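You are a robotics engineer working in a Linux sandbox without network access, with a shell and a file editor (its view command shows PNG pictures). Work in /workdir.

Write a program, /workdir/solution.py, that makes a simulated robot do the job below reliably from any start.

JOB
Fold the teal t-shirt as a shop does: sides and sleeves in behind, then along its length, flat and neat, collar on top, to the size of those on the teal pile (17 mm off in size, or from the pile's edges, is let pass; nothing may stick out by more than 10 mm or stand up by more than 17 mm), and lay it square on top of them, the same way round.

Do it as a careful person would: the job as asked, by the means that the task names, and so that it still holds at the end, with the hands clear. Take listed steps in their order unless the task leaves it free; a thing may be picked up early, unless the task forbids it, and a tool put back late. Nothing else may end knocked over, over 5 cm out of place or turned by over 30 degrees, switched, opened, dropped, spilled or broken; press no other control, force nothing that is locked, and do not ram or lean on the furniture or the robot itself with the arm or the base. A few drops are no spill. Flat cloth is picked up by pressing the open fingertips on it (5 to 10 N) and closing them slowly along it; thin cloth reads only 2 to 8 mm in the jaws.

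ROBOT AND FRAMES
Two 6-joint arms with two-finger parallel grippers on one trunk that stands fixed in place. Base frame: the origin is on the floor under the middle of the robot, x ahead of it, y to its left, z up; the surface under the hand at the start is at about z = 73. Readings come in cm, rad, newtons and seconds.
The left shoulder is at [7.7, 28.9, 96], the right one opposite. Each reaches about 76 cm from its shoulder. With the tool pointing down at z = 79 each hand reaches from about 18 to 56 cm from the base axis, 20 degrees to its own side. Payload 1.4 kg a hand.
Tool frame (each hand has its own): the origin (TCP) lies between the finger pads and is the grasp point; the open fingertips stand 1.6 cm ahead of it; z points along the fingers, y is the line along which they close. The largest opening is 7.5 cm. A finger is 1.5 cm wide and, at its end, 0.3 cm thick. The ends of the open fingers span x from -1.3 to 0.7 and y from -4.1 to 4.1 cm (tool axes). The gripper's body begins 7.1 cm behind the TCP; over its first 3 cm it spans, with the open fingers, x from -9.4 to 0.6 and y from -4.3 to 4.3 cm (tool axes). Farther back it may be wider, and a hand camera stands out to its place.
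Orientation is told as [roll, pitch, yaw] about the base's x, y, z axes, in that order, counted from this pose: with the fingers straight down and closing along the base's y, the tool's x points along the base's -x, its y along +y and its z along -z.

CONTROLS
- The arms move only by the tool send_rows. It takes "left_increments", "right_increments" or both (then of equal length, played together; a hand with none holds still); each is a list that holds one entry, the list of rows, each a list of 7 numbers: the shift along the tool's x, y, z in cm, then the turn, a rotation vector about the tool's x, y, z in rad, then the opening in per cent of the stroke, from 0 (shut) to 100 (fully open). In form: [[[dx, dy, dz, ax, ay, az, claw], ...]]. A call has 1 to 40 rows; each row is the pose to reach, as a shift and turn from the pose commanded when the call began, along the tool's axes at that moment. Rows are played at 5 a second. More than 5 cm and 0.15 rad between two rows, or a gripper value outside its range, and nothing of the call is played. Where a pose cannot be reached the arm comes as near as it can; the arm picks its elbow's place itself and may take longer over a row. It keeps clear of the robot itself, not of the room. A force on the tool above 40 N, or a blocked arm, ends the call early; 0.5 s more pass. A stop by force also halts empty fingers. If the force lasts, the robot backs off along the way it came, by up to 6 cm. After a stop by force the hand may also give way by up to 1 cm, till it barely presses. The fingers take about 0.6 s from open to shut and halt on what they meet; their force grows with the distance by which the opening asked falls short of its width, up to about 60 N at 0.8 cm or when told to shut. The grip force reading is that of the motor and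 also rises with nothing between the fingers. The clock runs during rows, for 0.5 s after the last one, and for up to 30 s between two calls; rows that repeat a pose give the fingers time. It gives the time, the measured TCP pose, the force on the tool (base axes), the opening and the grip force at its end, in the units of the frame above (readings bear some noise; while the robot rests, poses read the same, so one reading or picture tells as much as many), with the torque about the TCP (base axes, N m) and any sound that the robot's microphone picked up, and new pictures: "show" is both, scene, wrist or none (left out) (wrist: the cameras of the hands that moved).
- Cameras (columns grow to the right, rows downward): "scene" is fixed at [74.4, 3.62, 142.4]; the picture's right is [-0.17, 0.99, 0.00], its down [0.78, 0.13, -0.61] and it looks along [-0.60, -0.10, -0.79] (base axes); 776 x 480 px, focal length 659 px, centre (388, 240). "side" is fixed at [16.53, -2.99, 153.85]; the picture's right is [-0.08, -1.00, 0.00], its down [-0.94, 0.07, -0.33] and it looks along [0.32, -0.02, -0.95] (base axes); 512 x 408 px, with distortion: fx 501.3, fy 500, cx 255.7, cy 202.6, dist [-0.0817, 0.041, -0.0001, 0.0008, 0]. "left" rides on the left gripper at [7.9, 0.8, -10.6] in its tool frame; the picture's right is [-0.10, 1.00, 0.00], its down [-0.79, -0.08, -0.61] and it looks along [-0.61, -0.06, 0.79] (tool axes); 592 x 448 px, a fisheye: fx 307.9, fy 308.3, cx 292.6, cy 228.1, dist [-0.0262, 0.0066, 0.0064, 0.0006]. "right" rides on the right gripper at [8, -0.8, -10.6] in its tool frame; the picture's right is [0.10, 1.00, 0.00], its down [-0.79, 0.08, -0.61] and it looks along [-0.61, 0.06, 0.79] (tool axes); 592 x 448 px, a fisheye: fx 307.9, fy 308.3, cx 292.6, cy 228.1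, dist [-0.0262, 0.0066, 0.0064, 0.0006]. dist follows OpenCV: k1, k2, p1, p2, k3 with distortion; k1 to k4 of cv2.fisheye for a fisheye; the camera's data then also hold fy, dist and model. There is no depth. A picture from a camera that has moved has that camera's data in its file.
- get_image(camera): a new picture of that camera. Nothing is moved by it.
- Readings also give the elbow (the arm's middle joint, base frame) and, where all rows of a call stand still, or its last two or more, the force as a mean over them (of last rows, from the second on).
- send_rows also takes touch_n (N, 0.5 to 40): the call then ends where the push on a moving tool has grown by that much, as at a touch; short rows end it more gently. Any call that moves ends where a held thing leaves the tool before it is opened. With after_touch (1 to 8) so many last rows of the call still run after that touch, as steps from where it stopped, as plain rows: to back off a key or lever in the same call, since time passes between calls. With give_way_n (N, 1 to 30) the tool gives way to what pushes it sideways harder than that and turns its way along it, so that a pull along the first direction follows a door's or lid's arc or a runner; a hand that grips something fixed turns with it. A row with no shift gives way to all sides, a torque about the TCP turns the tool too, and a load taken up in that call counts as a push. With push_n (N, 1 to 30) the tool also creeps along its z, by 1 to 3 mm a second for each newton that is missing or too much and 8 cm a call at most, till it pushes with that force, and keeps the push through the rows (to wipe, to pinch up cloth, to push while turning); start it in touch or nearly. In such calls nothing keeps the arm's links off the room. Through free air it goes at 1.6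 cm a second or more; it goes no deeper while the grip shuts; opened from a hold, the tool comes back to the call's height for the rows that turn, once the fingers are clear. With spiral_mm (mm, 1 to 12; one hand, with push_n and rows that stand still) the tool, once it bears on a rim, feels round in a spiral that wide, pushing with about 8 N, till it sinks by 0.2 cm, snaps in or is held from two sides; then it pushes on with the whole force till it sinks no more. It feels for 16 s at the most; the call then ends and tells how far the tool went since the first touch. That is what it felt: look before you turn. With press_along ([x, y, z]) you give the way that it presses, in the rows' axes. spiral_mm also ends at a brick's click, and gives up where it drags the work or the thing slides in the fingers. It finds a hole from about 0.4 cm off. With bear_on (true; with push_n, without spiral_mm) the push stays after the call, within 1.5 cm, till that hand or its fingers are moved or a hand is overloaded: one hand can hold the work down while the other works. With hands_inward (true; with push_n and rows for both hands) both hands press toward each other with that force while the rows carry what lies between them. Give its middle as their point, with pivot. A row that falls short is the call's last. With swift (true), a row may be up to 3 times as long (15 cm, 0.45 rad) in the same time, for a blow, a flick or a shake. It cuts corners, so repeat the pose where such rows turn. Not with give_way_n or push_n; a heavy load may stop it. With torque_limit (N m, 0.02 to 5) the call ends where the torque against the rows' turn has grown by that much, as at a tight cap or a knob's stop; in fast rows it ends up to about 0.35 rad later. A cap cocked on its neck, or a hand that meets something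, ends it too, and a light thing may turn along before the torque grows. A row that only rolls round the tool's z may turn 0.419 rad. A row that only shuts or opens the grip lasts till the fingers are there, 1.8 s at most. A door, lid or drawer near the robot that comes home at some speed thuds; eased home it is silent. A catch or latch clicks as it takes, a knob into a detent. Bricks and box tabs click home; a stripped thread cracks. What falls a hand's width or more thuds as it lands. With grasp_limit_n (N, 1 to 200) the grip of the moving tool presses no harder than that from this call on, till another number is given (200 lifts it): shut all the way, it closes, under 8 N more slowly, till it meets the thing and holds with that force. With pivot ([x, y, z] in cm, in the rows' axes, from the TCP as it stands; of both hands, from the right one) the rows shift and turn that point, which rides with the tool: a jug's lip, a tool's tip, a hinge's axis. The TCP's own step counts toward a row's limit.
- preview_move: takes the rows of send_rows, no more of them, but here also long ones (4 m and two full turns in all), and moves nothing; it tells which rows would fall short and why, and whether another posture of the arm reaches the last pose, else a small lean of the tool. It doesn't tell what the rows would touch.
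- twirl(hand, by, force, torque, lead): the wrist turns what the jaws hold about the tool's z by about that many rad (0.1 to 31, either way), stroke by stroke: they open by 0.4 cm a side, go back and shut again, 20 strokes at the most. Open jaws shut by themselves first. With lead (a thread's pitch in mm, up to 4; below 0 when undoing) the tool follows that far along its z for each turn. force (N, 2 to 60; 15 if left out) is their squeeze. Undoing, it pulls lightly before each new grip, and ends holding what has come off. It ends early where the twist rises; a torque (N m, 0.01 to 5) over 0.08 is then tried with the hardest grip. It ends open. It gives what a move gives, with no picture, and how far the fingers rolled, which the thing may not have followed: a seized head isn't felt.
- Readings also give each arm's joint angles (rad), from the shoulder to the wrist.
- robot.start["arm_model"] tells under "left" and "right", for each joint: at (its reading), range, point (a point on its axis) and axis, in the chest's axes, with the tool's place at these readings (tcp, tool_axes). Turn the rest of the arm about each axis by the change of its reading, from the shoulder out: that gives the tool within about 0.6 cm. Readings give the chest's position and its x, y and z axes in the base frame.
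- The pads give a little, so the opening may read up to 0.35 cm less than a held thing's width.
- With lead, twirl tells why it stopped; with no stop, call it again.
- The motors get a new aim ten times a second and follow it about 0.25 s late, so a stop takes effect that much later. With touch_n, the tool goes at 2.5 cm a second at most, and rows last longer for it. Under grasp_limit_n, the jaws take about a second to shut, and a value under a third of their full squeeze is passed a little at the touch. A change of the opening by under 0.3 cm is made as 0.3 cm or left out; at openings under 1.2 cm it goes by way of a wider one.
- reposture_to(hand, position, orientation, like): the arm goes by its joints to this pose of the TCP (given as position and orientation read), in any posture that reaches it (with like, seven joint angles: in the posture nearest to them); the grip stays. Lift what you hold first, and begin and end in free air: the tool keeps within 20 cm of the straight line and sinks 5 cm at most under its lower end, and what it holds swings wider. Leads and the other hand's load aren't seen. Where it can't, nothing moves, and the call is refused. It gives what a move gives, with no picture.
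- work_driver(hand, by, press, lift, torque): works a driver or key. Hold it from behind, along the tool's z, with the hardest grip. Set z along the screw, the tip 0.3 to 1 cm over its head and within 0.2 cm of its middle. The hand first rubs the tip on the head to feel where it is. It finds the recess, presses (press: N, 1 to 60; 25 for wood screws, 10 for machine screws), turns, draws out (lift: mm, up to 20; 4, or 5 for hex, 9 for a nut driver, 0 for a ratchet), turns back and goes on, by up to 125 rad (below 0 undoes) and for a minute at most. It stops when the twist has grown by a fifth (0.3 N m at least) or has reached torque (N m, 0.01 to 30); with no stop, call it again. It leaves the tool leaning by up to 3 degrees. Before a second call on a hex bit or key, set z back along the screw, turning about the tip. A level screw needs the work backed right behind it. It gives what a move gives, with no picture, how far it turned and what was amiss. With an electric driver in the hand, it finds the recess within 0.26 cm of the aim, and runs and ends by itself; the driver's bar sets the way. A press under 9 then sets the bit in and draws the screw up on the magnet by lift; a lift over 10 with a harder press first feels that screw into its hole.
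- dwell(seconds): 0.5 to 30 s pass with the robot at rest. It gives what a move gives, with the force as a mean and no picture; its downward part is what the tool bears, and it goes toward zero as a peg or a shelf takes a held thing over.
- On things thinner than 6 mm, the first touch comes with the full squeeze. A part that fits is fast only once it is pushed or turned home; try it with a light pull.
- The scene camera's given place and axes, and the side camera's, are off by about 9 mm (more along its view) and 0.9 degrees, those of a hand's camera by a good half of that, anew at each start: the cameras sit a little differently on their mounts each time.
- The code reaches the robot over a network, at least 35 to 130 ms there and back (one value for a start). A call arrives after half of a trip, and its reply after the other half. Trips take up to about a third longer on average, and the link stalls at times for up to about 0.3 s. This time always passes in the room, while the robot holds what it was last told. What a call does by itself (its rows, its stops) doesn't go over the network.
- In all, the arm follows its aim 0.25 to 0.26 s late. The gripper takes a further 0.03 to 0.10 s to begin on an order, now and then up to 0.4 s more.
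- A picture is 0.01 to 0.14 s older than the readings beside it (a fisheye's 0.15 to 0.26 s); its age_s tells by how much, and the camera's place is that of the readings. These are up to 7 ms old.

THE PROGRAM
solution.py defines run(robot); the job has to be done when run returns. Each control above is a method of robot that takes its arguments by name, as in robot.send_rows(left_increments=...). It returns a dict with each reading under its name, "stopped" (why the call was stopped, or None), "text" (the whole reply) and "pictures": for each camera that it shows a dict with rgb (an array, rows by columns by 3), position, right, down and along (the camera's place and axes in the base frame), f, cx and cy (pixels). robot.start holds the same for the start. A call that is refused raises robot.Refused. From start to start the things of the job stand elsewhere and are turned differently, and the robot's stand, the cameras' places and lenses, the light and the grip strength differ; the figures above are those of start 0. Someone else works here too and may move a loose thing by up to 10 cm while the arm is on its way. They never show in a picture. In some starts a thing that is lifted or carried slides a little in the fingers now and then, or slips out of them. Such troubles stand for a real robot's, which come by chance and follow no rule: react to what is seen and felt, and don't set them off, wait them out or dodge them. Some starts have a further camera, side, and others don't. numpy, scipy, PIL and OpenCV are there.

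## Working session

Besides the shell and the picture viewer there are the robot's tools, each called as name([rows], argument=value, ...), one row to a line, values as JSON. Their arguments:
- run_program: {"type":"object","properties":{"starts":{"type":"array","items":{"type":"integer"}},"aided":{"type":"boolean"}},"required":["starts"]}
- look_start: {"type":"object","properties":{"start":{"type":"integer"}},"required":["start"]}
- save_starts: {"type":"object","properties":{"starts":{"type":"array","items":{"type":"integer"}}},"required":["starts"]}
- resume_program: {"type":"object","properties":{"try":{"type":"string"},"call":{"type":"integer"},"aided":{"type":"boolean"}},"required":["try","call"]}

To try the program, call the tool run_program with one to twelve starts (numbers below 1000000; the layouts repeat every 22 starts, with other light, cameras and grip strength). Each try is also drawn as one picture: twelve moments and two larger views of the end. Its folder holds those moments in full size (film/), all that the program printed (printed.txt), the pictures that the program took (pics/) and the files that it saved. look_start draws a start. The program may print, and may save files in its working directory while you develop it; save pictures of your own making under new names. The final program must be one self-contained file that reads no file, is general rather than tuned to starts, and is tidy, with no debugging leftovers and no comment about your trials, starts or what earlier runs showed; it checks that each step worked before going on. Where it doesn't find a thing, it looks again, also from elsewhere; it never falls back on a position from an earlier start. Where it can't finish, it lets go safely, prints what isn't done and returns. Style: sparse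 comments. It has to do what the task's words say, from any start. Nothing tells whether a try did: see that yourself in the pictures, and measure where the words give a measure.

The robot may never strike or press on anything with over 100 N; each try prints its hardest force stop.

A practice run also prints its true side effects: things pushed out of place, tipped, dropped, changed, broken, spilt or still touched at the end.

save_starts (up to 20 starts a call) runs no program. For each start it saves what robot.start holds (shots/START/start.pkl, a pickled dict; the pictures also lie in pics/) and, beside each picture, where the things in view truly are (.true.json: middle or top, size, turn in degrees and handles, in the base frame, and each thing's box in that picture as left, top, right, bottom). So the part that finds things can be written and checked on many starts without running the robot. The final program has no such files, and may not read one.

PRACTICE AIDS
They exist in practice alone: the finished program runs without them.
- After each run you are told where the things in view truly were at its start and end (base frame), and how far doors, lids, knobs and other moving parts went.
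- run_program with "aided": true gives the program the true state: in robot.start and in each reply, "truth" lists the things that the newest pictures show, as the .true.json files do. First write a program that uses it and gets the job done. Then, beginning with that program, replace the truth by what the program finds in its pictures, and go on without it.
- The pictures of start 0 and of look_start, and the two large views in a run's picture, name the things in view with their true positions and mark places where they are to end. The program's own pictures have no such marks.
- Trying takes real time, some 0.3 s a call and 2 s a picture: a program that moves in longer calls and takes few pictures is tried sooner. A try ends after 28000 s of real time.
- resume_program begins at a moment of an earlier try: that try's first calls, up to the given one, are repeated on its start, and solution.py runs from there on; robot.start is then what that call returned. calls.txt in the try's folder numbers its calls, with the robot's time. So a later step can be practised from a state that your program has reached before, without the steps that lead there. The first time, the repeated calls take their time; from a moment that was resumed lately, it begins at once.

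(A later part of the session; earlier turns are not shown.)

```bash
cd /workdir; wc -l src/*.py; cat src/c_job.py
```

```text
   343 src/a_head.py
   318 src/b_vision.py
   525 src/c_job.py
    80 src/dbg.py
     4 src/x0.py
    10 src/x1.py
    55 src/x10.py
    30 src/x11.py
    26 src/x12.py
    29 src/x13.py
    26 src/x14.py
    21 src/x15.py
    15 src/x16.py
    11 src/x17.py
    23 src/x18.py
    16 src/x19.py
     9 src/x2.py
    25 src/x3.py
    27 src/x4.py
   125 src/x5.py
    35 src/x6.py
    33 src/x7.py
    23 src/x8.py
    54 src/x9.py
   118 src/xb.py
  1981 total
WORK = Frame((27.4, 0, TABLE), 0.)
NEAREST, SHOULDER_REACH = 28.6, 61.
SLEEVE_WIDTH, HEM_WIDTH = 8.8, 8.55
DETOUR = np.array([(41., -10., TABLE), (50., -3., TABLE)])
LOOKOUTS = ((35, 22, 26), (40, 16, 24), (31, 29, 27))
OVERVIEW = (-6, 0, 20)
GRIP, SLACK, BITE, SKEW = 8, 0.7, 4., 1.2
TOW_LEAD, CROSS_LEAD = np.array([(-0.15, 0.55), (-1.65, 0.5)])
TOLERANCE = 1.7


def home(hand, lookout=LOOKOUTS[0]):
    return np.multiply(lookout, [1, SIGN[hand], 1]) + TABLE * UP


class Job:
    def __init__(self, robot):
        self.hands = Hands(robot)
        self.pile = self.home_errors = self.overview_errors = self.pile_errors = self.lengths = None
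        self.views = []
        self.drags = self.tugs = 0
        self.towed = False

    def go_home(self, lookout=LOOKOUTS[0]):
        ways = {}
        for h in HANDS:
            arm = self.hands[h]
            if self.home_errors:
                arm.errors = self.home_errors[h]
            tip = arm.goal.tip
            ways[h] = [Step(tip + 4 * UP - 3 * arm.outward(tip))] * int(tip[2] < TABLE + 15)
            ways[h].append(Step(home(h, lookout), tool(0, (-rad(4), 0)), 0.))
        return self.hands.go(ways, 4.5, 0.14, rest=2, look=True, grasp_limit_n=200)

    def find_pile(self):
        arm = self.hands['left']
        for x, y in ((30, 42), (40, 32), (30, 54), (44, 52), (26, 32)):
            tip = np.array([x, y, TABLE + 26])
            R = arm.leaning(tip, lambda t: tool(0, -rad(t) * arm.outward(tip)), 3)
            view, = self.hands.go({'left': [Step(tip, R, 0.)]}, 4.5, rest=2, look=True)
            frame = find_print(view, Frame((45, 45, TABLE + PILE_HEIGHT), 0.), 40, 60)
            if frame:
                Print(frame).fit([view], (8, 4, 2))
                self.pile = frame
                return
        raise Impasse('the teal pile was not found')

    def find_shirt(self, stages=STAGES):
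        """The shirt as both hands see it from home; the first fit also finds the errors of their readings."""
        first = self.home_errors is None
        for lookout in LOOKOUTS:
            self.views = self.go_home(lookout)
            shirt = find_shirt(self.views, self.pile, ['flat'] if first else stages)
            if shirt:
                shirt.fit(self.views, (40, 30, 15, 8, 4, 3), (0.4, 3.) if first else (0.2, 0.7))
                if misfit(shirt, self.views, self.pile) < 40:
                    break
        else:
            raise Setback('it does not lie flat and neat' if shirt else 'it was not found')
        if first:
            for view in self.views:
                view.arm.adopt(view)
                view.moved = np.zeros(6)
            self.home_errors = {h: self.hands[h].errors for h in HANDS}
        return shirt

    def aim(self, shirt, views, reaches, doubt):
        """Refine the outline and the hands' poses by close views."""
        shirt.fit(self.views + views, reaches, doubt)
        if min(view.agreement for view in views) < 0.4:
            raise Setback('it is not where it was seen')
        for view in views:
            view.arm.adopt(view)

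    def drag(self, shirt):
        """Pull the flat shirt toward the work place by whichever edge leads."""
        S = shirt.frame
        low = {v: max(5, (28.2 - S(0, v)[0]) / S.u[0]) for v in (-13.5, 13.5)}
        edges = {'collar': (0, (35, 17), (35, -17), (5, 5)), 'hem': (180, (3, 12), (3, -12), (10, 10)),
                 'right': (-90, (low[-13.5], -13.5), (30, -19), (35, 12)),
                 'left': (90, (30, 19), (low[13.5], 13.5), (12, 35))}
        moves = {name: pulls(np.subtract(spots, (MIDDLE, 0)), (way - 40, way + 40), GYRATION)
                 for name, (way, *spots, _) in edges.items()}
        plans = []
        for names in [(n,) for n in edges] + [(a, b) for a in ('collar', 'hem', 'right') for b in ('right', 'left')
                                              if a != b]:
            A = np.hstack([moves[n] for n in names])
            x, left_over = nnls(np.vstack([A, np.full(A.shape[1], 0.06)]), np.r_[S.twist_to(WORK), 0])
            twist = A[:, :4] @ x[:4]
            if np.linalg.norm(twist) > 0.5:
                plans.append((left_over + 0.7 * len(names), names[0], twist))
        _, name, twist = min(plans, key=lambda plan: plan[0])
        twist = twist + SLACK * unit(twist)
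        T, spots, rolls = S.slid(twist), dict(zip(HANDS, edges[name][1:3])), dict(zip(HANDS, edges[name][3]))
        count = int(max(np.linalg.norm(S(*spot) - T(*spot)) for spot in spots.values()) / 1.3) + 2
        above, slide = {}, {}
        for h, spot in spots.items():
            arm = self.hands[h]
            R0, R1 = (arm.leaning(p, lambda t: tool(0, [0, SIGN[h] * rad(rolls[h]), 0] - rad(t) * arm.outward(p)))
                      for p in (S(*spot), T(*spot)))
            z = clearance(R0, 0.6) + 0.2
            above[h] = [Step(np.array([32, SIGN[h] * 12, TABLE + 12]), R0, 0.6)] * (rolls[h] > 30)
            above[h] += [Step(S(*spot, 7), R0, 0.6), Step(S(*spot, z + 1.8))]
            slide[h] = [Step(S(*spot, z + dz), R0, 0.6) for dz in (1.2, 0.6, 0)]
            taut = 0.3 * unit(T(*spot) - T(*spots[OTHER[h]]))
            for k in np.arange(count + 1) / count:
                R = blend(R0, R1, k)
                slide[h].append(Step(S.slid(k * twist)(*spot, clearance(R, 0.6) + 0.2) + k * taut, R, 0.6, 3))
        self.hands.go(above, 4)
        self.hands.play(slide)

    def pinch(self, spots, gap, push, depth=0., spare=0.):
        """Press the open fingertips on the cloth, close them along it and lift a little.

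        spots gives for each hand the middle of the jaws, the direction into the cloth and the hand's posture.
        The outer finger begins farther out by spare. Returns how much higher than expected each hand met the cloth.
        """
        def at(h, opening, inward, z=0.):
            middle, into, R = spots[h]
            return middle + (inward * gap - max(0, opening - gap)) / 2 * into + (clearance(R, opening) + depth + z) * UP

        wide = gap + spare
        self.hands.go({h: [Step(at(h, wide, 0, 1.2), spots[h][2], wide), Step(at(h, wide, 0)), Step(push=push)]
                       for h in spots}, 0.6, grasp_limit_n=GRIP)
        met = {h: self.hands[h].pose()[0][2] - self.hands[h].goal.tip[2] for h in spots}
        higher = {h: max(0., met[h]) for h in spots}
        self.hands.play({h: [Step(at(h, opening, 0, higher[h] / 2), spots[h][2], opening, push)
                             for opening in np.linspace(wide, 0, 10)[1:]] for h in spots}, burst=3, grasp_limit_n=GRIP)
        self.hands.go({h: [Step(at(h, 0, 0.6, 0.6 + higher[h])), Step(at(h, 0, 1, 1.2 + higher[h]))]
                       for h in spots}, 1.5, holding=spots)
        return met

    def fold_side(self, shirt, own):
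        """One hand takes the cuff, the other the corner of the hem, and both lay the side over the back."""
        other, g, gap = OTHER[own], SIGN[own], 4.5
        nominal = {own: np.array([32.3, g * 24.7]), other: np.array([3., g * 16.65])}

        def jaws(h):
            return shirt.frame(*nominal[h] + shirt.near(*nominal[h]) + [0, g * (0.7 - gap / 2)])

        S = shirt.frame
        R = {own: self.hands[own].leaning(jaws(own), lambda t: S.tool(-t, g), 18),
             other: self.hands[other].leaning(jaws(other), lambda t: S.tool(0, g, -8 * g) @ mat([0, -rad(t), 0]),
                                              0, 15, 1)}
        views = self.hands.go({own: [Step(jaws(own) + 6 * UP, R[own], STROKE), Step(jaws(own) + 2.7 * UP)],
                               other: [Step(S(5, -g * 6, 14), S.tool(0, -g * 20), STROKE),
                                       Step(jaws(other) - 3 * g * S.v + 5 * UP, S.tool(0, -g * 15)),
                                       Step(jaws(other) + 2.7 * UP, R[other])]}, 4, rest=2, look=True)
        self.aim(shirt, views, (50, 30, 15, 8, 4, 3), (0.6, 1.5))
        S = shirt.frame
        met = self.pinch({h: (jaws(h), -g * S.v, R[h]) for h in HANDS}, gap, 7, spare=0.4)
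        higher, paths = {h: max(0., met[h]) for h in HANDS}, {}
        for h, (u, v) in nominal.items():
            width = SLEEVE_WIDTH if h == own else HEM_WIDTH
            if shirt.stage == 'half':
                width += np.clip(0.8 * (width - shirt.edge(u + 4, 1)), -0.5, 1. if h == own else 0.3)
            begin = g * S.local(self.hands[h].goal.tip)[1]
            end = 2 * width - (g * v + 0.7 - gap) + (2.1 if h == own else 1.3)
            radius = (begin - end) / 2
            if h == own:
                R1 = self.hands[h].leaning(S(u, g * end, 2), lambda t: S.tool(
                    -min(t, 36), g * max(0, t - 36) + g * min(t, 36) * 0.3, -g * 12), 0, 66, 2.5)
                height, land, turned = 0.55 * radius, 1.8 if shirt.stage == 'flat' else 2.3, 2.6
            else:
                R1, height, land, turned = S.tool(0, -g * 45), 2.5, 1.8, 1.3
            paths[h] = [Step(S(u, g * (end + radius * (1 + np.cos(a))),
                               higher[h] + 1.3 + (land - 1.3) * a / np.pi + height * np.sin(a)),
                             blend(R[h], R1, a / turned), 0.) for a in np.pi * np.arange(1, 17) / 16]
        try:
            self.hands.play(paths, holding=HANDS)
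        except Setback:
            lost = min(range(16), key=lambda i: np.linalg.norm(paths[own][i].tip - self.hands[own].goal.tip))
            self.hands.play({h: path[lost::-1] for h, path in paths.items()})
            raise
        # The opened fingers stroke the pinched edges over, so that they unroll.
        cuff, hem = paths[own][-1].tip - 2.5 * g * S.v, paths[other][-1].tip - 3.8 * g * S.v - higher[other] / 2 * UP
        strokes = {own: (cuff + 0.8 * UP, cuff - 0.5 * g * S.v - 2 * S.u + 3 * UP),
                   other: (hem - 0.1 * UP, hem - 0.5 * g * S.v + 3 * UP)}
        self.hands.go({h: [Step(gap=1.6), Step(), *map(Step, tips)] for h, tips in strokes.items()}, 1.5)

    def slide(self, A, B, via=(), turn=0., push=5, depth=0.6):
        """The left hand presses its open fingers on the cloth at the frame A and takes it to B.

        Cloth that slides turns without wrinkling, so the turn is spread over the way.
        """
        arm, gap = self.hands['left'], 7.4
        way = [A.o, *via, B.o]
        way[-1] = B.o + SLACK * unit(B.o - way[-2])
        length = np.linalg.norm(np.diff(way, axis=0), axis=1).sum()
        points = [A.o, *curve(way, int(length / 1.3) + 2)]
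        frames = [Frame(point, A.yaw + min(1, k) * (B.yaw - A.yaw) + rad(turn))
                  for point, k in zip(points, np.linspace(0, 1.15, len(points)))]

        def posture(F, lean):
            return F.tool(-lean * F.u @ arm.outward(F.o))

        needed = {i: arm.least(frames[i].o, lambda t: posture(frames[i], t), 0, 36, 2)
                  for i in range(len(frames) - 1, -1, -3)}
        postures = [posture(F, max(lean - 1.5 * abs(i - j) for j, lean in needed.items()))
                    for i, F in enumerate(frames)]
        path = [Step(F(0, 0, depth + clearance(R, gap)), R, gap, push) for F, R in zip(frames, postures)]
        tip, R = path[0][:2]
        self.hands.go({'left': [Step(tip + 10 * UP, R, gap), Step(tip + 4 * UP)],
                       'right': [Step(np.array([30, -36, TABLE + 22]))]}, 4)
        self.hands.play({'left': arm.line([Step(tip), path[0]], 0.8) + path[1:] + path[-1:]})
        self.hands.go({'left': [arm.back(7)]}, 2)

    def draw_near(self, shirt):
        """Pull the strip toward the robot till its shoulders are in easy reach."""
        S = shirt.axis(0, 42)
        way = S(42.5, 0)[0] - SHOULDER_REACH
        A = S.at(NEAREST + way - S.o[0], 0)
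        aside = np.clip(S(42.5, 0)[1] - A.o[1], -way / 2, way / 2)
        self.slide(A, Frame(A.o + [-way, aside, 0], A.yaw - aside / 30), push=4, depth=0.3)

    def fold_length(self, shirt):
        """Lift the shoulders, draw the strip away from the robot and lay the collar down beyond the hem."""
        gap, first, last, lean, top = 4.6, 47, 128, 36, 16.5
        S = shirt.axis(0, 42)

        def across(h, turn):
            return np.sin(rad(turn)) * S.u + SIGN[h] * np.cos(rad(turn)) * S.v

        def posture(h, turn, lean, tilt, back=0.):
            tipped = mat(-rad(back) * S.v) @ mat(rad(tilt) * np.cross(UP, across(h, turn)))
            return tipped @ S.tool(0, 0, -SIGN[h] * turn) @ mat([0, -rad(lean), 0])

        def jaws(h):
            corner = np.array([42.5, SIGN[h] * HALF_WIDTH])
            return shirt.frame(*corner + shirt.near(*corner)) - (gap / 2 - 0.8) * across(h, first)

        R = {h: posture(h, first, lean, 5) for h in HANDS}
        above = {h: jaws(h) - 2 * self.hands[h].outward(jaws(h)) + 6.5 * UP for h in HANDS}
        views = self.hands.go({h: [Step(above[h] - 4 * S.u + 4 * UP, R[h], gap), Step(above[h])] for h in HANDS},
                              4, rest=2, look=True)
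        self.aim(shirt, views, (30, 15, 8, 4, 3), (0.3, 1.2))
        self.hands.go({h: [Step(jaws(h) + 3.5 * UP)] for h in HANDS})
        met = self.pinch({h: (jaws(h), -across(h, first), R[h]) for h in HANDS}, gap, 7, 0.2)
        # Both hands met the cloth at one true height; if they carry it unevenly, the strip drifts aside.
        higher = {h: np.clip(met[h] - met[OTHER[h]], -2.5, 2.5) / 2 for h in HANDS}

        S = shirt.axis(0, 42)
        grips = {h: S.local(self.hands[h].goal.tip) for h in HANDS}
        begin, uneven = (grips['left'][0] + grips['right'][0]) / 2, (grips['left'][0] - grips['right'][0]) / 2
        hem = 32.5 - S.o[0]
        end, crease, far = hem - 2, hem + 19.5, hem + 35.8

        def path(h, uneven):
            """The hand that holds more cloth keeps that much ahead along the strip, so that it hangs straight."""
            v, ahead = grips[h][1], SIGN[h] * uneven
            wide = v + 0.6 * SIGN[h]
            keys = [(begin, 1.8, v, 0, first, lean, 5, 0), ((begin + far) / 2, 6, v, 35, first + 15, 32, 0, 24),
                    (far, 11, wide, 55, 80, 35, 0, 44), (far - 2.5, top - 1, wide, 70, 90, 32, 0, 44),
                    (crease, top, wide, 90, 90, 30, 0, 12),
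                    ((crease + end) / 2 - 1, 11.7, wide, 130, (90 + last) / 2, 30, 0, 3),
                    (end, 2.4, wide, 180, last, lean, 0, 8)]
            return [Step(S(u + ahead * np.cos(rad(slope)), v, z + higher[h] + ahead * np.sin(rad(slope))),
                         posture(h, *angles), 0.) for u, z, v, slope, *angles in curve(keys, 28)]

        views = self.hands.play({h: path(h, uneven)[:16] + path(h, uneven)[15:16] for h in HANDS},
                                look=True, holding=HANDS)
        shirt.frame = Frame(shirt.frame.o + (hem - shirt.end(S, 0)) * S.u, shirt.frame.yaw)
        shirt.used = (shirt.mix @ shirt.nominal)[:, 0] < 15
        shirt.fit(views, (40, 25, 12, 6, 3), (0.3, 1.2))
        # The tow will draw the upper half aside on the lower one, so it is laid a little to the other side.
        off = SKEW * S.v
        if min(view.agreement for view in views) > 0.5:
            lower = shirt.axis(0, 15)
            off += np.clip(lower(shirt.end(lower, 0), 0) - S(hem, 0), -5, 5)
        self.hands.play({h: [step._replace(tip=step.tip + min(1, i / 6) * off)
                             for i, step in enumerate(path(h, uneven - 0.2 * off @ S.v)[16:], 1)] for h in HANDS},
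                        holding=HANDS)
        ends = {h: self.hands[h].goal.tip - 4 * across(h, last) for h in HANDS}
        self.hands.go({h: [Step(gap=1.8), Step(), Step(ends[h] + 0.3 * UP),
                           Step(ends[h] + SIGN[h] * S.v + 1.5 * S.u + 4 * UP)] for h in HANDS}, 1.2)

    def hover(self, P, spots):
        """What the left hand sees when it points at spots of a frame, each from its distance."""
        arm, views = self.hands['left'], []
        for u, v, distance in spots:
            for lean in range(-12, 60, 3):
                R = P.tool(-lean)
                tip = P(u, v) - distance * R[:, 2]
                if arm.reaches(tip, R, 1.5):
                    break
            views += self.hands.go({'left': [Step(tip, R, 0.)]}, 4, 0.14, rest=4, look=True, grasp_limit_n=200)
        return views

    def survey(self):
        """Measure the pile, and the left hand's errors over it."""
        arm = self.hands['left']
        views = self.hover(self.pile, (OVERVIEW, (-5, -8, 13), (-3, 5, 5)))
        frame = find_print(views[0], self.pile, 13, 45)
        dots = frame and Print(frame).fit(views, (12, 8, 4, 2), (0.3, 2.))
        if not dots or min(view.agreement for view in views) < 0.3:
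            raise Setback('the pile is not where it was')
        arm.adopt(views[0])
        self.overview_errors = arm.errors
        arm.adopt(views[-1])
        self.pile, self.pile_errors = dots.frame, arm.errors
        self.hands.go({'left': [arm.back(8)]}, 4)

    def beside(self):
        """Where the folded shirt waits for the tow: off the pile's far right corner, within reach."""
        places = [self.pile.at(u, -27.3, -PILE_HEIGHT, rad(-25)) for u in range(10, 2, -1)]
        return next((B for B in places if self.hands['left'].reaches(B.o, B.tool(-30), 2)), places[-1])

    def bring_beside(self, packet):
        """Slide the folded shirt to its place beside the pile; on the way it is turned round."""
        A, B = packet.middle(), self.beside()
        A = Frame(A.o, B.yaw + (A.yaw - B.yaw + 1.5 * np.pi) % (2 * np.pi) - 1.5 * np.pi)
        via, turn = (DETOUR, 35) if abs(A.yaw - B.yaw) > 1 else ([B(-4, -3)], 0)
        self.slide(A.at(-1.5, 0), B.at(-1.5, 0), via, turn, 4.5)
        self.towed = False
        self.survey()

    def look_beside(self):
        """The folded shirt, if the left hand sees it clearly on the table beside the pile."""
        arm = self.hands['left']
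        for _ in range(2):
            arm.errors = self.pile_errors
            views = self.hover(self.beside(), (OVERVIEW, (-7, 6, 8)))
            packet = find_shirt(views, self.pile, ['packet'])
            if packet and packet.fit(views, (30, 15, 8, 4, 3), (0.3, 1.)) and views[0].agreement > 0.5:
                arm.adopt(views[-1])
                return packet

    def scoop(self, pin, side, lean, roll):
        """One finger pins the folded shirt at the frame pin while the other heaps its edge up from one side.

        The hand ends rolled by roll (degrees), so that the outer finger runs lower than the one on the cloth.
        """
        def step(opening, z=0.1, push=0.):
            tilt = np.arcsin(2 * np.sin(rad(roll)) / max(opening, 2.))
            R = pin.rolled(-lean, side * np.degrees(tilt))
            return Step(pin(0, side * opening / 2 * np.cos(tilt), clearance(R, opening) + z), R, opening, push)

        gap = BITE + 1
        self.hands.go({'left': [step(gap, 8), step(gap, 4)]}, 4, 0.14)
        self.hands.go({'left': [step(gap, 1.2), step(gap), step(gap, push=6)]}, 0.7, grasp_limit_n=GRIP)
        path = [step(opening, push=6) for opening in np.linspace(gap, 1.4, 9)[1:]]
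        self.hands.play({'left': path + path[-1:] + [step(1., push=6)._replace(gap=0.)] * 3}, burst=6,
                        grasp_limit_n=GRIP)
        self.hands.go({'left': [step(1., 1.7)._replace(gap=0.)]}, 1., holding=['left'])

    def corner(self, packet, side):
        """Where to pin an end of the crease, at which both halves join, with the jaws along the diagonal."""
        return Frame(packet.frame(*packet.corners[side]), packet.middle().yaw + side * np.pi / 4).at(0, -side * BITE)

    def draw(self, pin, side, keys):
        """Take a corner along keys: u, v and z on the pile, and the hand's turn and roll in degrees."""
        arm, P = self.hands['left'], self.pile

        def step(u, v, z, turn, roll, lean):
            return Step(P(u, v, z), P.at(0, 0, 0, rad(side * 45 + turn)).rolled(-lean, side * roll), 0.)

        # Near the shoulder the wrist leans away from it, to make room for the camera.
        upright = int(min(-6, np.linalg.norm((P(*keys[-1][:2]) - arm.points[0])[:2]) - 30))
        lean = max(arm.least(P(*key[:3]), lambda t: step(*key, t).R, upright, 36, 3) for key in keys)
        self.scoop(pin, side, lean, keys[0][-1])
        arm.errors, self.towed = self.pile_errors, True
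        count = 4 + int(0.75 * np.linalg.norm(np.diff(keys, axis=0)[:, :2], axis=1).sum())
        self.hands.play({'left': [step(*key, lean) for key in curve(keys, count)]}, holding=['left'])
        # The jaws open away from the inner finger, which then strokes the heaped edge flat.
        tip = arm.goal.tip + 1.5 * unit(side * P.v - P.u)
        self.hands.go({'left': [Step(tip, gap=4.), Step(), Step(tip + 2.5 * side * P.v + 0.7 * UP),
                                Step(tip + 2.5 * side * P.v + 6 * UP)]}, 1.2)

    def tow(self, packet):
        """Draw the folded shirt onto the pile. It trails like a cart, so the way curves till it has swung square."""
        P, S, pin = self.pile, packet.middle(), self.corner(packet, 1)
        # A pull across the arm falls shorter than one along it.
        u, v = S.local(pin(0, 0.5)) + TOW_LEAD + CROSS_LEAD * (self.hands['left'].outward(P.o) @ P.v)
        self.lengths, turn = packet.lengths(), np.degrees(S.yaw - P.yaw)
        # The hand twists the more, the more the shirt has to swing.
        twist = -0.5 * np.clip(turn + 31, -7, 7)
        self.draw(pin, 1, [(*P.local(pin.o), 2.5 - PILE_HEIGHT, turn, 14.5), (8.5, -10, 7, twist - 39, 18),
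                           (7, v - 6.5, 9.5, twist - 39, 18), (1.5, v - 1.4, 8.3, twist - 24, 18),
                           (u + 3.6, v - 0.3, 4, twist / 2 - 10, 6), (u, v, 1.7, 0, 0)])

    def look_on_pile(self):
        """The outline of the shirt on the pile; its print shows that it lies face up and the right way round."""
        arm = self.hands['left']
        for u, v, distance in (OVERVIEW, (-4, -4, 22)):
            arm.errors = self.overview_errors
            # The hand comes from the right, as it did in the survey, so that its joints' errors are the same.
            view, = self.views = self.hover(self.pile, [(u, v - 5, distance), (u, v, distance)])[1:]
            arm.errors = self.pile_errors
            top = find_print(view, self.pile.at(0, 0, PACKET_HEIGHT), 14, 45)
            packet = top and Outline('packet', top.at(-CENTRE, 0, -PACKET_HEIGHT))
            if packet and packet.fit([view], (30, 15, 8, 4, 3), (0.01, 0.03)) and view.agreement > 0.5:
                # Behind a shirt that lies too far ahead, the edge in sight is the pile's; the crease is farther on.
                bare = self.pile.local(packet.frame(*packet.corners[NEAR_END].T))[:, 0] > -HALF_LENGTH - 1
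                packet.offset[NEAR_END, 0] += bare * np.maximum(packet.lengths() - self.lengths - 0.5, 0)
                return packet
        raise Setback('its print and outline are not seen there')

    def overhang(self, points):
        """How far points reach past the pile's edges; the farthest count most."""
        return np.linalg.norm(np.maximum(np.abs(self.pile.local(points)) - [HALF_LENGTH, HALF_WIDTH], 0).ravel(), 6)

    def tug(self, packet):
        """Pull a shirt that reaches past the pile's edges by an end of its crease, if that helps."""
        P, S, plans = self.pile, packet.middle(), []
        outline = S.local(packet.frame(*packet.corners.T)).T
        for side in (1, -1):
            twists = pulls([S.local(self.corner(packet, side).o)], side * np.arange(125, 206, 10), PACKET_GYRATION).T
            plans += [(side, S.at(k * u, k * v, 0, k * turn / PACKET_GYRATION))
                      for u, v, turn in twists for k in np.arange(0.4, 2.3, 0.1)]
        side, T = min(plans, key=lambda plan: self.overhang(plan[1](*outline)))
        if self.overhang(S(*outline)) < max(TOLERANCE - 0.2 * (not self.tugs), self.overhang(T(*outline)) + 0.25):
            return False
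        pin = self.corner(packet, side)
        start, end = P.local(pin.o), P.local(T(*S.local(pin.o)))
        held, turns = P.local(pin(0, 0.5 * side)), np.degrees([S.yaw - P.yaw, T.yaw - P.yaw])
        move = end - start + SLACK * unit(end - start)
        self.tugs += 1
        # The jaws stay level here, since a low outer finger could hook the pile's edge.
        self.draw(pin, side, [(*held, 2.5, turns[0], 0), (*held + move / 2, 3, turns.mean(), 0),
                              (*held + move, 1.7, turns[1], 0)])
        return True

    def pat(self):
        """Press the crease, the sides and the shoulders flat."""
        arm, P, gap = self.hands['left'], self.pile, 5.5
        for u, v, turn in ((-9.3, -4.7, 0), (-9.3, 4.7, 0), (-3, 5.5, 45), (4.5, 5.3, 0), (4.5, -5.3, 0),
                           (-3, -5.5, -45)):
            R = arm.leaning(P(u, v, 8), lambda t: P.tool(-t, 0, turn), -12, 36)
            tip = P(u, v, 1 + clearance(R, gap))
            self.hands.go({'left': [Step(tip + 6 * UP, R, gap)]}, 4, 0.14)
            self.hands.go({'left': [Step(tip), Step(push=2.), Step(push=2.), Step(tip + 6 * UP)]}, 1.2)

    def fold(self):
        """Take the next step of the folding; true once the folded shirt has been sent to the pile."""
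        shirt = self.find_shirt()
        if shirt.stage == 'flat':
            off = shirt.frame.o - WORK.o
            if self.drags < 5 and (not -1.1 < off[0] < 2 or abs(off[1]) > 2 or abs(shirt.frame.yaw) > rad(3)):
                self.drags += 1
                self.drag(shirt)
            else:
                self.fold_side(shirt, 'left')
        elif shirt.stage == 'half':
            self.fold_side(shirt, 'right')
        elif shirt.stage == 'strip' and shirt.frame(42.5, 0)[0] > SHOULDER_REACH + 1.8:
            self.draw_near(shirt)
        elif shirt.stage == 'strip':
            self.fold_length(shirt)
        else:
            self.find_pile()
            self.bring_beside(shirt)
            return True

    def stack(self):
        """Take the next step toward the top of the pile; true once the shirt has left the table."""
        packet = self.look_beside()
        if not packet and self.towed:
            return True
        if packet:
            A, B = packet.middle(), self.beside()
            clear = self.pile.local(packet.frame(*packet.corners.T))[:, 1].max() < -HALF_WIDTH - 2
            if clear and np.linalg.norm(A.o - B.o) < 4 and A.u @ B.u > np.cos(rad(20)):
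                self.tow(packet)
                return True
        self.bring_beside(packet or self.find_shirt(['packet']))

    def square(self):
        return self.tugs > 2 or not self.tug(self.look_on_pile())

    def check(self):
        packet = self.look_on_pile()
        corners = self.pile.local(packet.frame(*packet.corners.T))
        off = np.abs(np.r_[-corners.min(0), corners.max(0)] - [HALF_LENGTH, HALF_WIDTH] * 2).max()
        if off > TOLERANCE + 0.4:
            raise Impasse(f'the shirt lies on the pile, but an edge is {10 * off:.0f} mm off')
        around = ground((-18, 18), (-16, 16), 0., 0.3)[..., :2]
        around = around[(np.abs(around) > np.add([HALF_LENGTH, HALF_WIDTH], TOLERANCE + 0.2)).any(-1)]
        if self.views[0].on(self.views[0].teal, self.pile(*around.T, 1.)).sum() > 3:
            raise Impasse('the shirt lies on the pile, but a part of it sticks out')
        return True

    def let_go(self):
        """Open the hands and lift them clear, one at a time, so that one that is stuck does not keep the other."""
        for h in HANDS:
            arm = self.hands[h]
            aside = np.clip(home(h) - arm.goal.tip, -2, 2) * [1, 1, 0]
            with suppress(Setback):
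                self.hands.go({h: [Step(gap=2.5), Step(), Step(arm.goal.tip + aside + 6 * UP)]}, 1.5, rest=1)
                arm.settle()

    def persist(self, step, tries, task):
        """Repeat a step till it returns true; after a setback the hands let go first."""
        setbacks = []
        for _ in range(tries):
            try:
                if step():
                    return
            except Setback as setback:
                setbacks.append(setback)
                self.let_go()
                if len(setbacks) > 3:
                    break
        raise Impasse(f'the shirt is not {task}' + (f' ({setbacks[-1]})' if setbacks else ''))

    def do(self):
        self.find_pile()
        self.persist(self.fold, 14, 'folded')
        self.persist(self.stack, 6, 'on the pile')
        self.persist(self.square, 6, 'square on the pile')
        self.pat()
        self.persist(self.check, 2, 'flat on the pile')


def run(robot):
    job = Job(robot)
    try:
        job.do()
        print('The shirt is folded and lies on the pile.')
    except Exception as trouble:
        job.let_go()
        print('Not done:', trouble if isinstance(trouble, Impasse) else f'the job broke off ({trouble})')
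    try:
        job.go_home()
    except Setback as trouble:
        print('The hands are not back home:', trouble)
```

```bash
cd /workdir; cat src/a_head.py; cat mk.sh
```

```text
"""Fold the teal t-shirt as a shop does and lay it on the teal pile. Lengths in cm, forces in N."""
import re
from collections import namedtuple
from contextlib import suppress

import cv2
import numpy as np
from scipy.interpolate import PchipInterpolator
from scipy.ndimage import binary_dilation, map_coordinates
from scipy.optimize import least_squares, nnls

rad = np.radians
HANDS = ('left', 'right')
SIGN = {'left': 1, 'right': -1}
OTHER = {'left': 'right', 'right': 'left'}
UP = np.array([0., 0., 1.])
TABLE = 73.0

DOWN = np.diag([-1., 1., -1.])
TIP = np.array([0.35, 0., 1.6])
CAMERA_END = np.array([8.9, 0., -13.8])
STAND_CORNER, STAND_MARGIN = np.array([16.2, 45., 85.9]), 2.5
STROKE = 7.5
HELD = 0.12
JOINTS = [0, 1, 3, 4, 5, 6]
FRICTION = rad([0.4, 1.5, 1.0, 1.15, 0.6, 0.9])
SAG = rad([0., -0.25, 0., 0., 0., 0.])
STIFFNESS = np.array([8000., 8000., 8000., 1000., 1000., 1000.])

# The shirt's own axes: u from the middle of the hem to the collar, v to the left.
NECK, MIDDLE, GYRATION = 43.4, 21.5, 15.5
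HALF_WIDTH, HALF_LENGTH, PILE_HEIGHT = 9.45, 11.45, 4.2
CREASE, CENTRE, PACKET_HEIGHT, PACKET_GYRATION = 22.1, 33.55, 3., 8.
# Half outlines; each corner is u, v, how far each of these may be off, and the radius of the edge.
COLLAR = [(43.65, 6.9, .2, .2, .25), (45., 5.3, .2, .2, .25), (43.75, 2.8, .2, .2, .25), (NECK, 0., .2, .2, .25)]
OPEN = [(0., 0., .25, .1, .25), (0., 8.3, .25, .1, .25), (0., 16.65, .25, .5, .25), (8.8, 16.65, .1, .4, .25),
        (17.6, 16.65, .1, .3, .25), (26.4, 16.62, .2, .2, .25), (24.55, 20.3, .4, .4, .25),
        (34.15, 26.1, .4, .4, .25), (37.6, 20.3, .3, .2, .25), (40., 15.9, .2, .2, .25),
        (41.1, 13.4, .2, .2, .25)] + COLLAR
TUCKED = [(0., 0., .4, .1, .3), (0., HALF_WIDTH, .7, 1., .7), (10.5, HALF_WIDTH, .1, 1., .9),
          (21., HALF_WIDTH, .1, 1., .9), (32., HALF_WIDTH, .1, 1., .9), (42.5, HALF_WIDTH, .6, 1., .6)] + COLLAR
DOUBLED = [(CREASE, 0., 1.5, .1, 1.8), (CREASE, HALF_WIDTH, 1.5, 1., 1.5), (32., HALF_WIDTH, .1, 1., 1.3),
           (42.5, HALF_WIDTH, .6, 1., 1.2)] + COLLAR
STAGES = {'flat': (OPEN, OPEN), 'half': (TUCKED, OPEN), 'strip': (TUCKED, TUCKED), 'packet': (DOUBLED, DOUBLED)}
NEAR_END = [1, 0, -1]
# The print on a folded shirt, from the middle of that shirt.
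DOTS = np.array([(u, v) for u in (-0.9, -4.3, -7.8) for v in (5.3, 1.85, -1.6, -5.15)])
DOT_DEPTHS = np.tile([0.35, 0.8, 0.85, 0.55], 3)
DOT_RADIUS = 1.4


class Setback(Exception):
    """A step did not work; the hands have to come clear and look again."""


class Impasse(Exception):
    """The job cannot be finished."""


def mat(v):
    return cv2.Rodrigues(np.asarray(v, float))[0]


def vec(R):
    return cv2.Rodrigues(np.ascontiguousarray(R))[0].ravel()


def unit(v):
    return np.asarray(v, float) / np.linalg.norm(v)


def level(v):
    return unit(np.asarray(v) * [1, 1, 0])


def blend(A, B, k):
    return A @ mat(vec(A.T @ B) * np.clip(k, 0, 1))


def tool(yaw=0., lean=(0., 0.)):
    """Fingers down, turned by yaw, with the wrist tipped toward the level vector lean (rad)."""
    return mat([-lean[1], lean[0], 0]) @ mat(yaw * UP) @ DOWN


def clearance(R, gap):
    """How far the lowest corner of the fingertips lies under the point between them."""
    return -min((R @ [x, y, 0])[2] for x in (-0.5, 1.0) for y in (-gap / 2 - 0.1, gap / 2 + 0.1))


def curve(way, count):
    """Even steps along a smooth curve; the first two columns of way measure its length."""
    way = np.array(way, float)
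    s = np.r_[0, np.cumsum(np.linalg.norm(np.diff(way[:, :2], axis=0), axis=1))]
    return PchipInterpolator(s, way)(np.linspace(0, s[-1], count + 1)[1:])


def pulls(spots, ways, gyration):
    """How sliding cloth shifts and turns (times its gyration) when spots off its middle are pulled in these ways."""
    return np.array([[np.cos(a), np.sin(a), (u * np.sin(a) - v * np.cos(a)) / gyration]
                     for u, v in spots for a in rad(ways)]).T


class Frame:
    """Level axes u and v; calling it gives a point in the base frame."""

    def __init__(self, origin, yaw):
        self.o, self.yaw = np.array(origin, float), yaw
        self.u = np.array([np.cos(yaw), np.sin(yaw), 0.])
        self.v = np.cross(UP, self.u)

    def __call__(self, u, v, z=0.):
        return self.o + np.multiply.outer(u, self.u) + np.multiply.outer(v, self.v) + np.multiply.outer(z, UP)

    def local(self, points):
        return (points - self.o) @ np.c_[self.u, self.v]

    def at(self, u, v, z=0., turn=0.):
        return Frame(self(u, v, z), self.yaw + turn)

    def tool(self, ahead=0., left=0., turn=0.):
        return tool(self.yaw + rad(turn), rad(ahead) * self.u + rad(left) * self.v)

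    def rolled(self, ahead, left):
        return mat(-rad(left) * self.u) @ self.tool(ahead)

    def slid(self, twist):
        yaw = self.yaw + twist[2] / GYRATION
        middle = self(MIDDLE, 0) + mat((self.yaw + yaw) / 2 * UP) @ [twist[0], twist[1], 0]
        return Frame(Frame(middle, yaw)(-MIDDLE, 0), yaw)

    def twist_to(self, other):
        shift = (other(MIDDLE, 0) - self(MIDDLE, 0)) @ mat((self.yaw + other.yaw) / 2 * UP)
        return np.r_[shift[:2], GYRATION * (other.yaw - self.yaw)]


Step = namedtuple('Step', 'tip R gap push', defaults=(None, None, None, 0.))


class Arm:
    """An arm's kinematics and camera, with what is known of the errors of its readings."""

    def __init__(self, hand, start):
        model, chest = start['arm_model'][hand], np.array(start['chest position'])
        self.at = np.array(model['at'])[JOINTS]
        self.low, self.high = np.array(model['range'])[JOINTS].T
        self.points = np.array(model['point'])[JOINTS] + chest
        self.axes = np.array([unit(a) for a in np.array(model['axis'])[JOINTS]])
        self.R0 = mat(vec(np.array(model['tool_axes']).T @ DOWN)) @ DOWN
        self.tip0 = np.array(model['tcp']) + chest + self.R0 @ TIP
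        self.q, self.aim, self.gap = self.at.copy(), self.at.copy(), start[hand + '_width']
        self.shift, self.twist = np.zeros(3), np.zeros(6)
        self.lag, self.load = np.zeros(6), np.zeros(6)
        self.goal = Step(*self.pose(), self.gap)
        picture = start['pictures'][hand]
        self.lens = self.R0.T @ (picture['position'] - self.tip0)
        self.lens_axes = self.R0.T @ np.c_[picture['right'], picture['down'], picture['along']]
        self.align_camera(picture)

    def chain(self, q):
        R, t, points, axes = np.eye(3), np.zeros(3), [], []
        for point, axis, angle in zip(self.points, self.axes, q - self.at):
            points.append(R @ point + t)
            axes.append(R @ axis)
            turn = mat(axis * angle)
            t, R = t + R @ (point - turn @ point), R @ turn
        return R @ self.tip0 + t, R @ self.R0, np.array(points), np.array(axes)

    def pose(self):
        return self.chain(self.q)[0] + self.shift, self.chain(self.q + self.twist)[1]

    def solve(self, tip, R, q):
        """The joint angles nearest to a pose, and what is left of the error."""
        low, high = self.low + 0.04, self.high - 0.04
        low[2] = 0.4
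        for _ in range(60):
            now, _, points, axes = self.chain(q)
            J = np.vstack([np.cross(axes, now - points).T, 3 * axes.T])
            error = np.r_[tip - now - self.shift, 3 * vec(R @ self.chain(q + self.twist)[1].T)]
            step = J.T @ np.linalg.solve(J @ J.T + 0.3 * np.eye(6), error)
            stuck = ((q <= low) & (step < 0)) | ((q >= high) & (step > 0))
            if stuck.any():
                J = J * ~stuck
                step = J.T @ np.linalg.solve(J @ J.T + 0.3 * np.eye(6), error)
            if np.abs(step).max() < 1e-4:
                break
            q = np.clip(q + step * min(1, 0.3 / np.abs(step).max()), low, high)
        return q, np.linalg.norm(error)

    def joints(self, step, q):
        """The joint angles for a step, moved ahead as far as the camera needs to clear the robot's stand."""
        q = self.solve(step.tip, step.R, q)[0]
        tip, R = self.chain(q)[:2]
        x, y, z = np.abs(tip + R @ CAMERA_END) - STAND_CORNER
        ahead = np.sqrt(STAND_MARGIN ** 2 - max(z, 0) ** 2) - x if y < 0 and z < STAND_MARGIN else 0
        return self.solve(step.tip + [ahead, 0, 0], step.R, q)[0] if ahead > 0 else q

    def outward(self, tip):
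        return level(tip - self.points[0])

    def reaches(self, tip, R, spare):
        return self.solve(tip + spare * self.outward(tip), R, self.at)[1] < 0.01

    def least(self, tip, posture, least=0, most=45, spare=1.5):
        """The first angle from least to most for whose posture the arm reaches tip."""
        return next((t for t in range(least, most, 3) if self.reaches(tip, posture(t), spare)), most)

    def leaning(self, tip, posture, *limits, **spare):
        return posture(self.least(tip, posture, *limits, **spare))

    def align_camera(self, picture):
        """Correct the camera's place on the hand by where it sees the open fingertips."""
        tips = np.array([[0.35, y, 0] for y in (-self.gap / 2 - 0.17, self.gap / 2 + 0.17)])

        def expected(d):
            return pixels(picture, (tips - self.lens - d[:3]) @ mat(d[3:]) @ self.lens_axes)

        seen = [fingertip(picture['rgb'], near, side) for near, side in zip(expected(np.zeros(6)), (1, -1))]
        if all(s is not None for s in seen):
            d = least_squares(lambda d: np.r_[(expected(d) - seen).ravel() / 0.7, d[:3] / 0.3, d[3:] / 0.005],
                              np.zeros(6)).x
            self.lens, self.lens_axes = self.lens + d[:3], mat(d[3:]) @ self.lens_axes

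    def adopt(self, view):
        """Take over the hand's pose as a fit has found it; the height stays as the joints read it."""
        tip = self.chain(view.q)[0]
        ray = view.R @ view.lens
        k = (tip[2] - view.tip[2]) * ray[2] / (ray[2] ** 2 + 25)
        twist = np.zeros(6)
        for _ in range(4):
            _, R, _, axes = self.chain(view.q + twist)
            twist[3:] += np.linalg.solve(axes[3:].T, vec(view.R @ R.T))
        self.errors = (view.tip + k * ray - tip) * [1, 1, 0], twist, view.lens * (1 - k)

    @property
    def errors(self):
        return self.shift, self.twist, self.lens

    @errors.setter
    def errors(self, errors):
        self.shift, self.twist, self.lens = errors
        self.goal = Step(*self.pose(), self.goal.gap)

    def line(self, way, stride=3., turn=0.11):
        """Even steps from the present goal through the steps of way, whose empty fields stay as they are."""
        last, path = self.goal, []
        for step in way:
            step = Step(*(old if new is None else new for old, new in zip(last, step)))
            move, spin = step.tip - last.tip, vec(last.R.T @ step.R)
            count = int(max(1, np.ceil(max(np.linalg.norm(move) / stride, np.linalg.norm(spin) / turn,
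                                           abs(step.gap - last.gap) / 1.875, (step.push - last.push) / 1.8))))
            path += [Step(last.tip + k * move, last.R @ mat(k * spin), last.gap + k * (step.gap - last.gap),
                          last.push + k * (step.push - last.push)) for k in np.arange(1, count + 1) / count]
            last = step
        return path

    def rows(self, path):
        """Rows for send_rows that lead the soft joints by their friction, their sag and the push asked for."""
        tip0, R0 = self.chain(self.aim)[:2]
        if self.goal.push > 0:
            q = self.joints(self.goal, self.q)
        else:
            q = self.q
            self.lag = np.clip(self.aim - q - SAG - self.load, -1.3 * FRICTION, 1.3 * FRICTION)
        rows = []
        for step in path:
            before, q = q, self.joints(step, q)
            way = np.sign(q - before)
            lag = way * np.maximum(FRICTION, self.lag * way)
            self.lag = self.lag + (lag - self.lag) * (1 - np.exp(-np.abs(q - before) / rad(0.25)))
            tip, _, points, axes = self.chain(q)
            self.load = -step.push * np.cross(axes, tip - points)[:, 2] / STIFFNESS
            self.aim = np.clip(q + SAG + self.lag + self.load, self.low + 0.01, self.high - 0.01)
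            tip, R = self.chain(self.aim)[:2]
            opening = np.clip(100 * step.gap / STROKE, 0, 100)
            rows.append(np.r_[R0.T @ (tip - R @ TIP - tip0 + R0 @ TIP), vec(R0.T @ R), opening])
        self.goal = path[-1]
        return np.array(rows)

    def back(self, distance):
        return Step(self.goal.tip - distance * self.goal.R[:, 2])

    def halt(self):
        self.aim, self.load = self.q.copy(), np.zeros(6)
        self.goal = Step(*self.pose(), self.goal.gap)

    def settle(self):
        """In free air, tell from the joints where their aim lies."""
        self.aim = self.q + SAG + self.lag


def is_swift(rows):
    rows = np.vstack([np.zeros(7), rows])
    return any(np.linalg.norm(b[:3] - a[:3]) > 4.95 or np.linalg.norm(vec(mat(a[3:6]).T @ mat(b[3:6]))) > 0.148
               for a, b in zip(rows, rows[1:]))


class Hands:
    def __init__(self, robot):
        self.robot = robot
        self.arms = {h: Arm(h, robot.start) for h in HANDS}

    def __getitem__(self, hand):
        return self.arms[hand]

    def send(self, paths, options):
        rows = {h: self[h].rows(path) for h, path in paths.items()}
        if any(is_swift(r) for r in rows.values()):
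            options = dict(options, swift=True)
        try:
            reply = self.robot.send_rows(**{h + '_increments': [r.tolist()] for h, r in rows.items()}, **options)
        except self.robot.Refused as refusal:
            reply = {**self.robot.dwell(seconds=0.5), 'stopped': str(refusal)}
        for h, arm in self.arms.items():
            arm.q, arm.gap = np.array(reply[h + '_joint angles'])[JOINTS], reply[h + '_width']
        return reply

    def play(self, paths, look=False, holding=(), burst=20, **options):
        """Play the hands' paths together, burst rows a call at most; with look, return their views at the end."""
        count = max(map(len, paths.values()))
        paths = {h: path + path[-1:] * (count - len(path)) for h, path in paths.items()}
        done, burst = 0, int(np.ceil(count / np.ceil(count / burst)))
        while done < count:
            if look and count - done <= burst:
                options['show'] = 'wrist'
            reply = self.send({h: path[done:done + burst] for h, path in paths.items()}, options)
            stop = reply['stopped'] or ('out of reach' in reply['text'] and 'a pose was out of reach')
            if stop:
                for h in paths:
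                    self[h].halt()
                if 'left the tool' not in stop:
                    raise Setback(stop)
            if any(self[h].gap < HELD for h in holding):
                raise Setback('the cloth is not in the fingers')
            row = re.search(r'row (\d+)', stop) if stop else None
            done += burst if not stop else max(1, int(row.group(1)) - 1) if row else 1
        if look:
            return [View(reply['pictures'][h], self[h]) for h in paths]

    def go(self, ways, stride=3., turn=0.11, rest=0, **options):
        paths = {h: self[h].line(way, stride, turn) for h, way in ways.items()}
        return self.play({h: path + path[-1:] * rest for h, path in paths.items()}, **options)


#!/bin/bash
cd /workdir/src; cat a_head.py b_vision.py c_job.py dbg.py "$@" > ../solution.py
```

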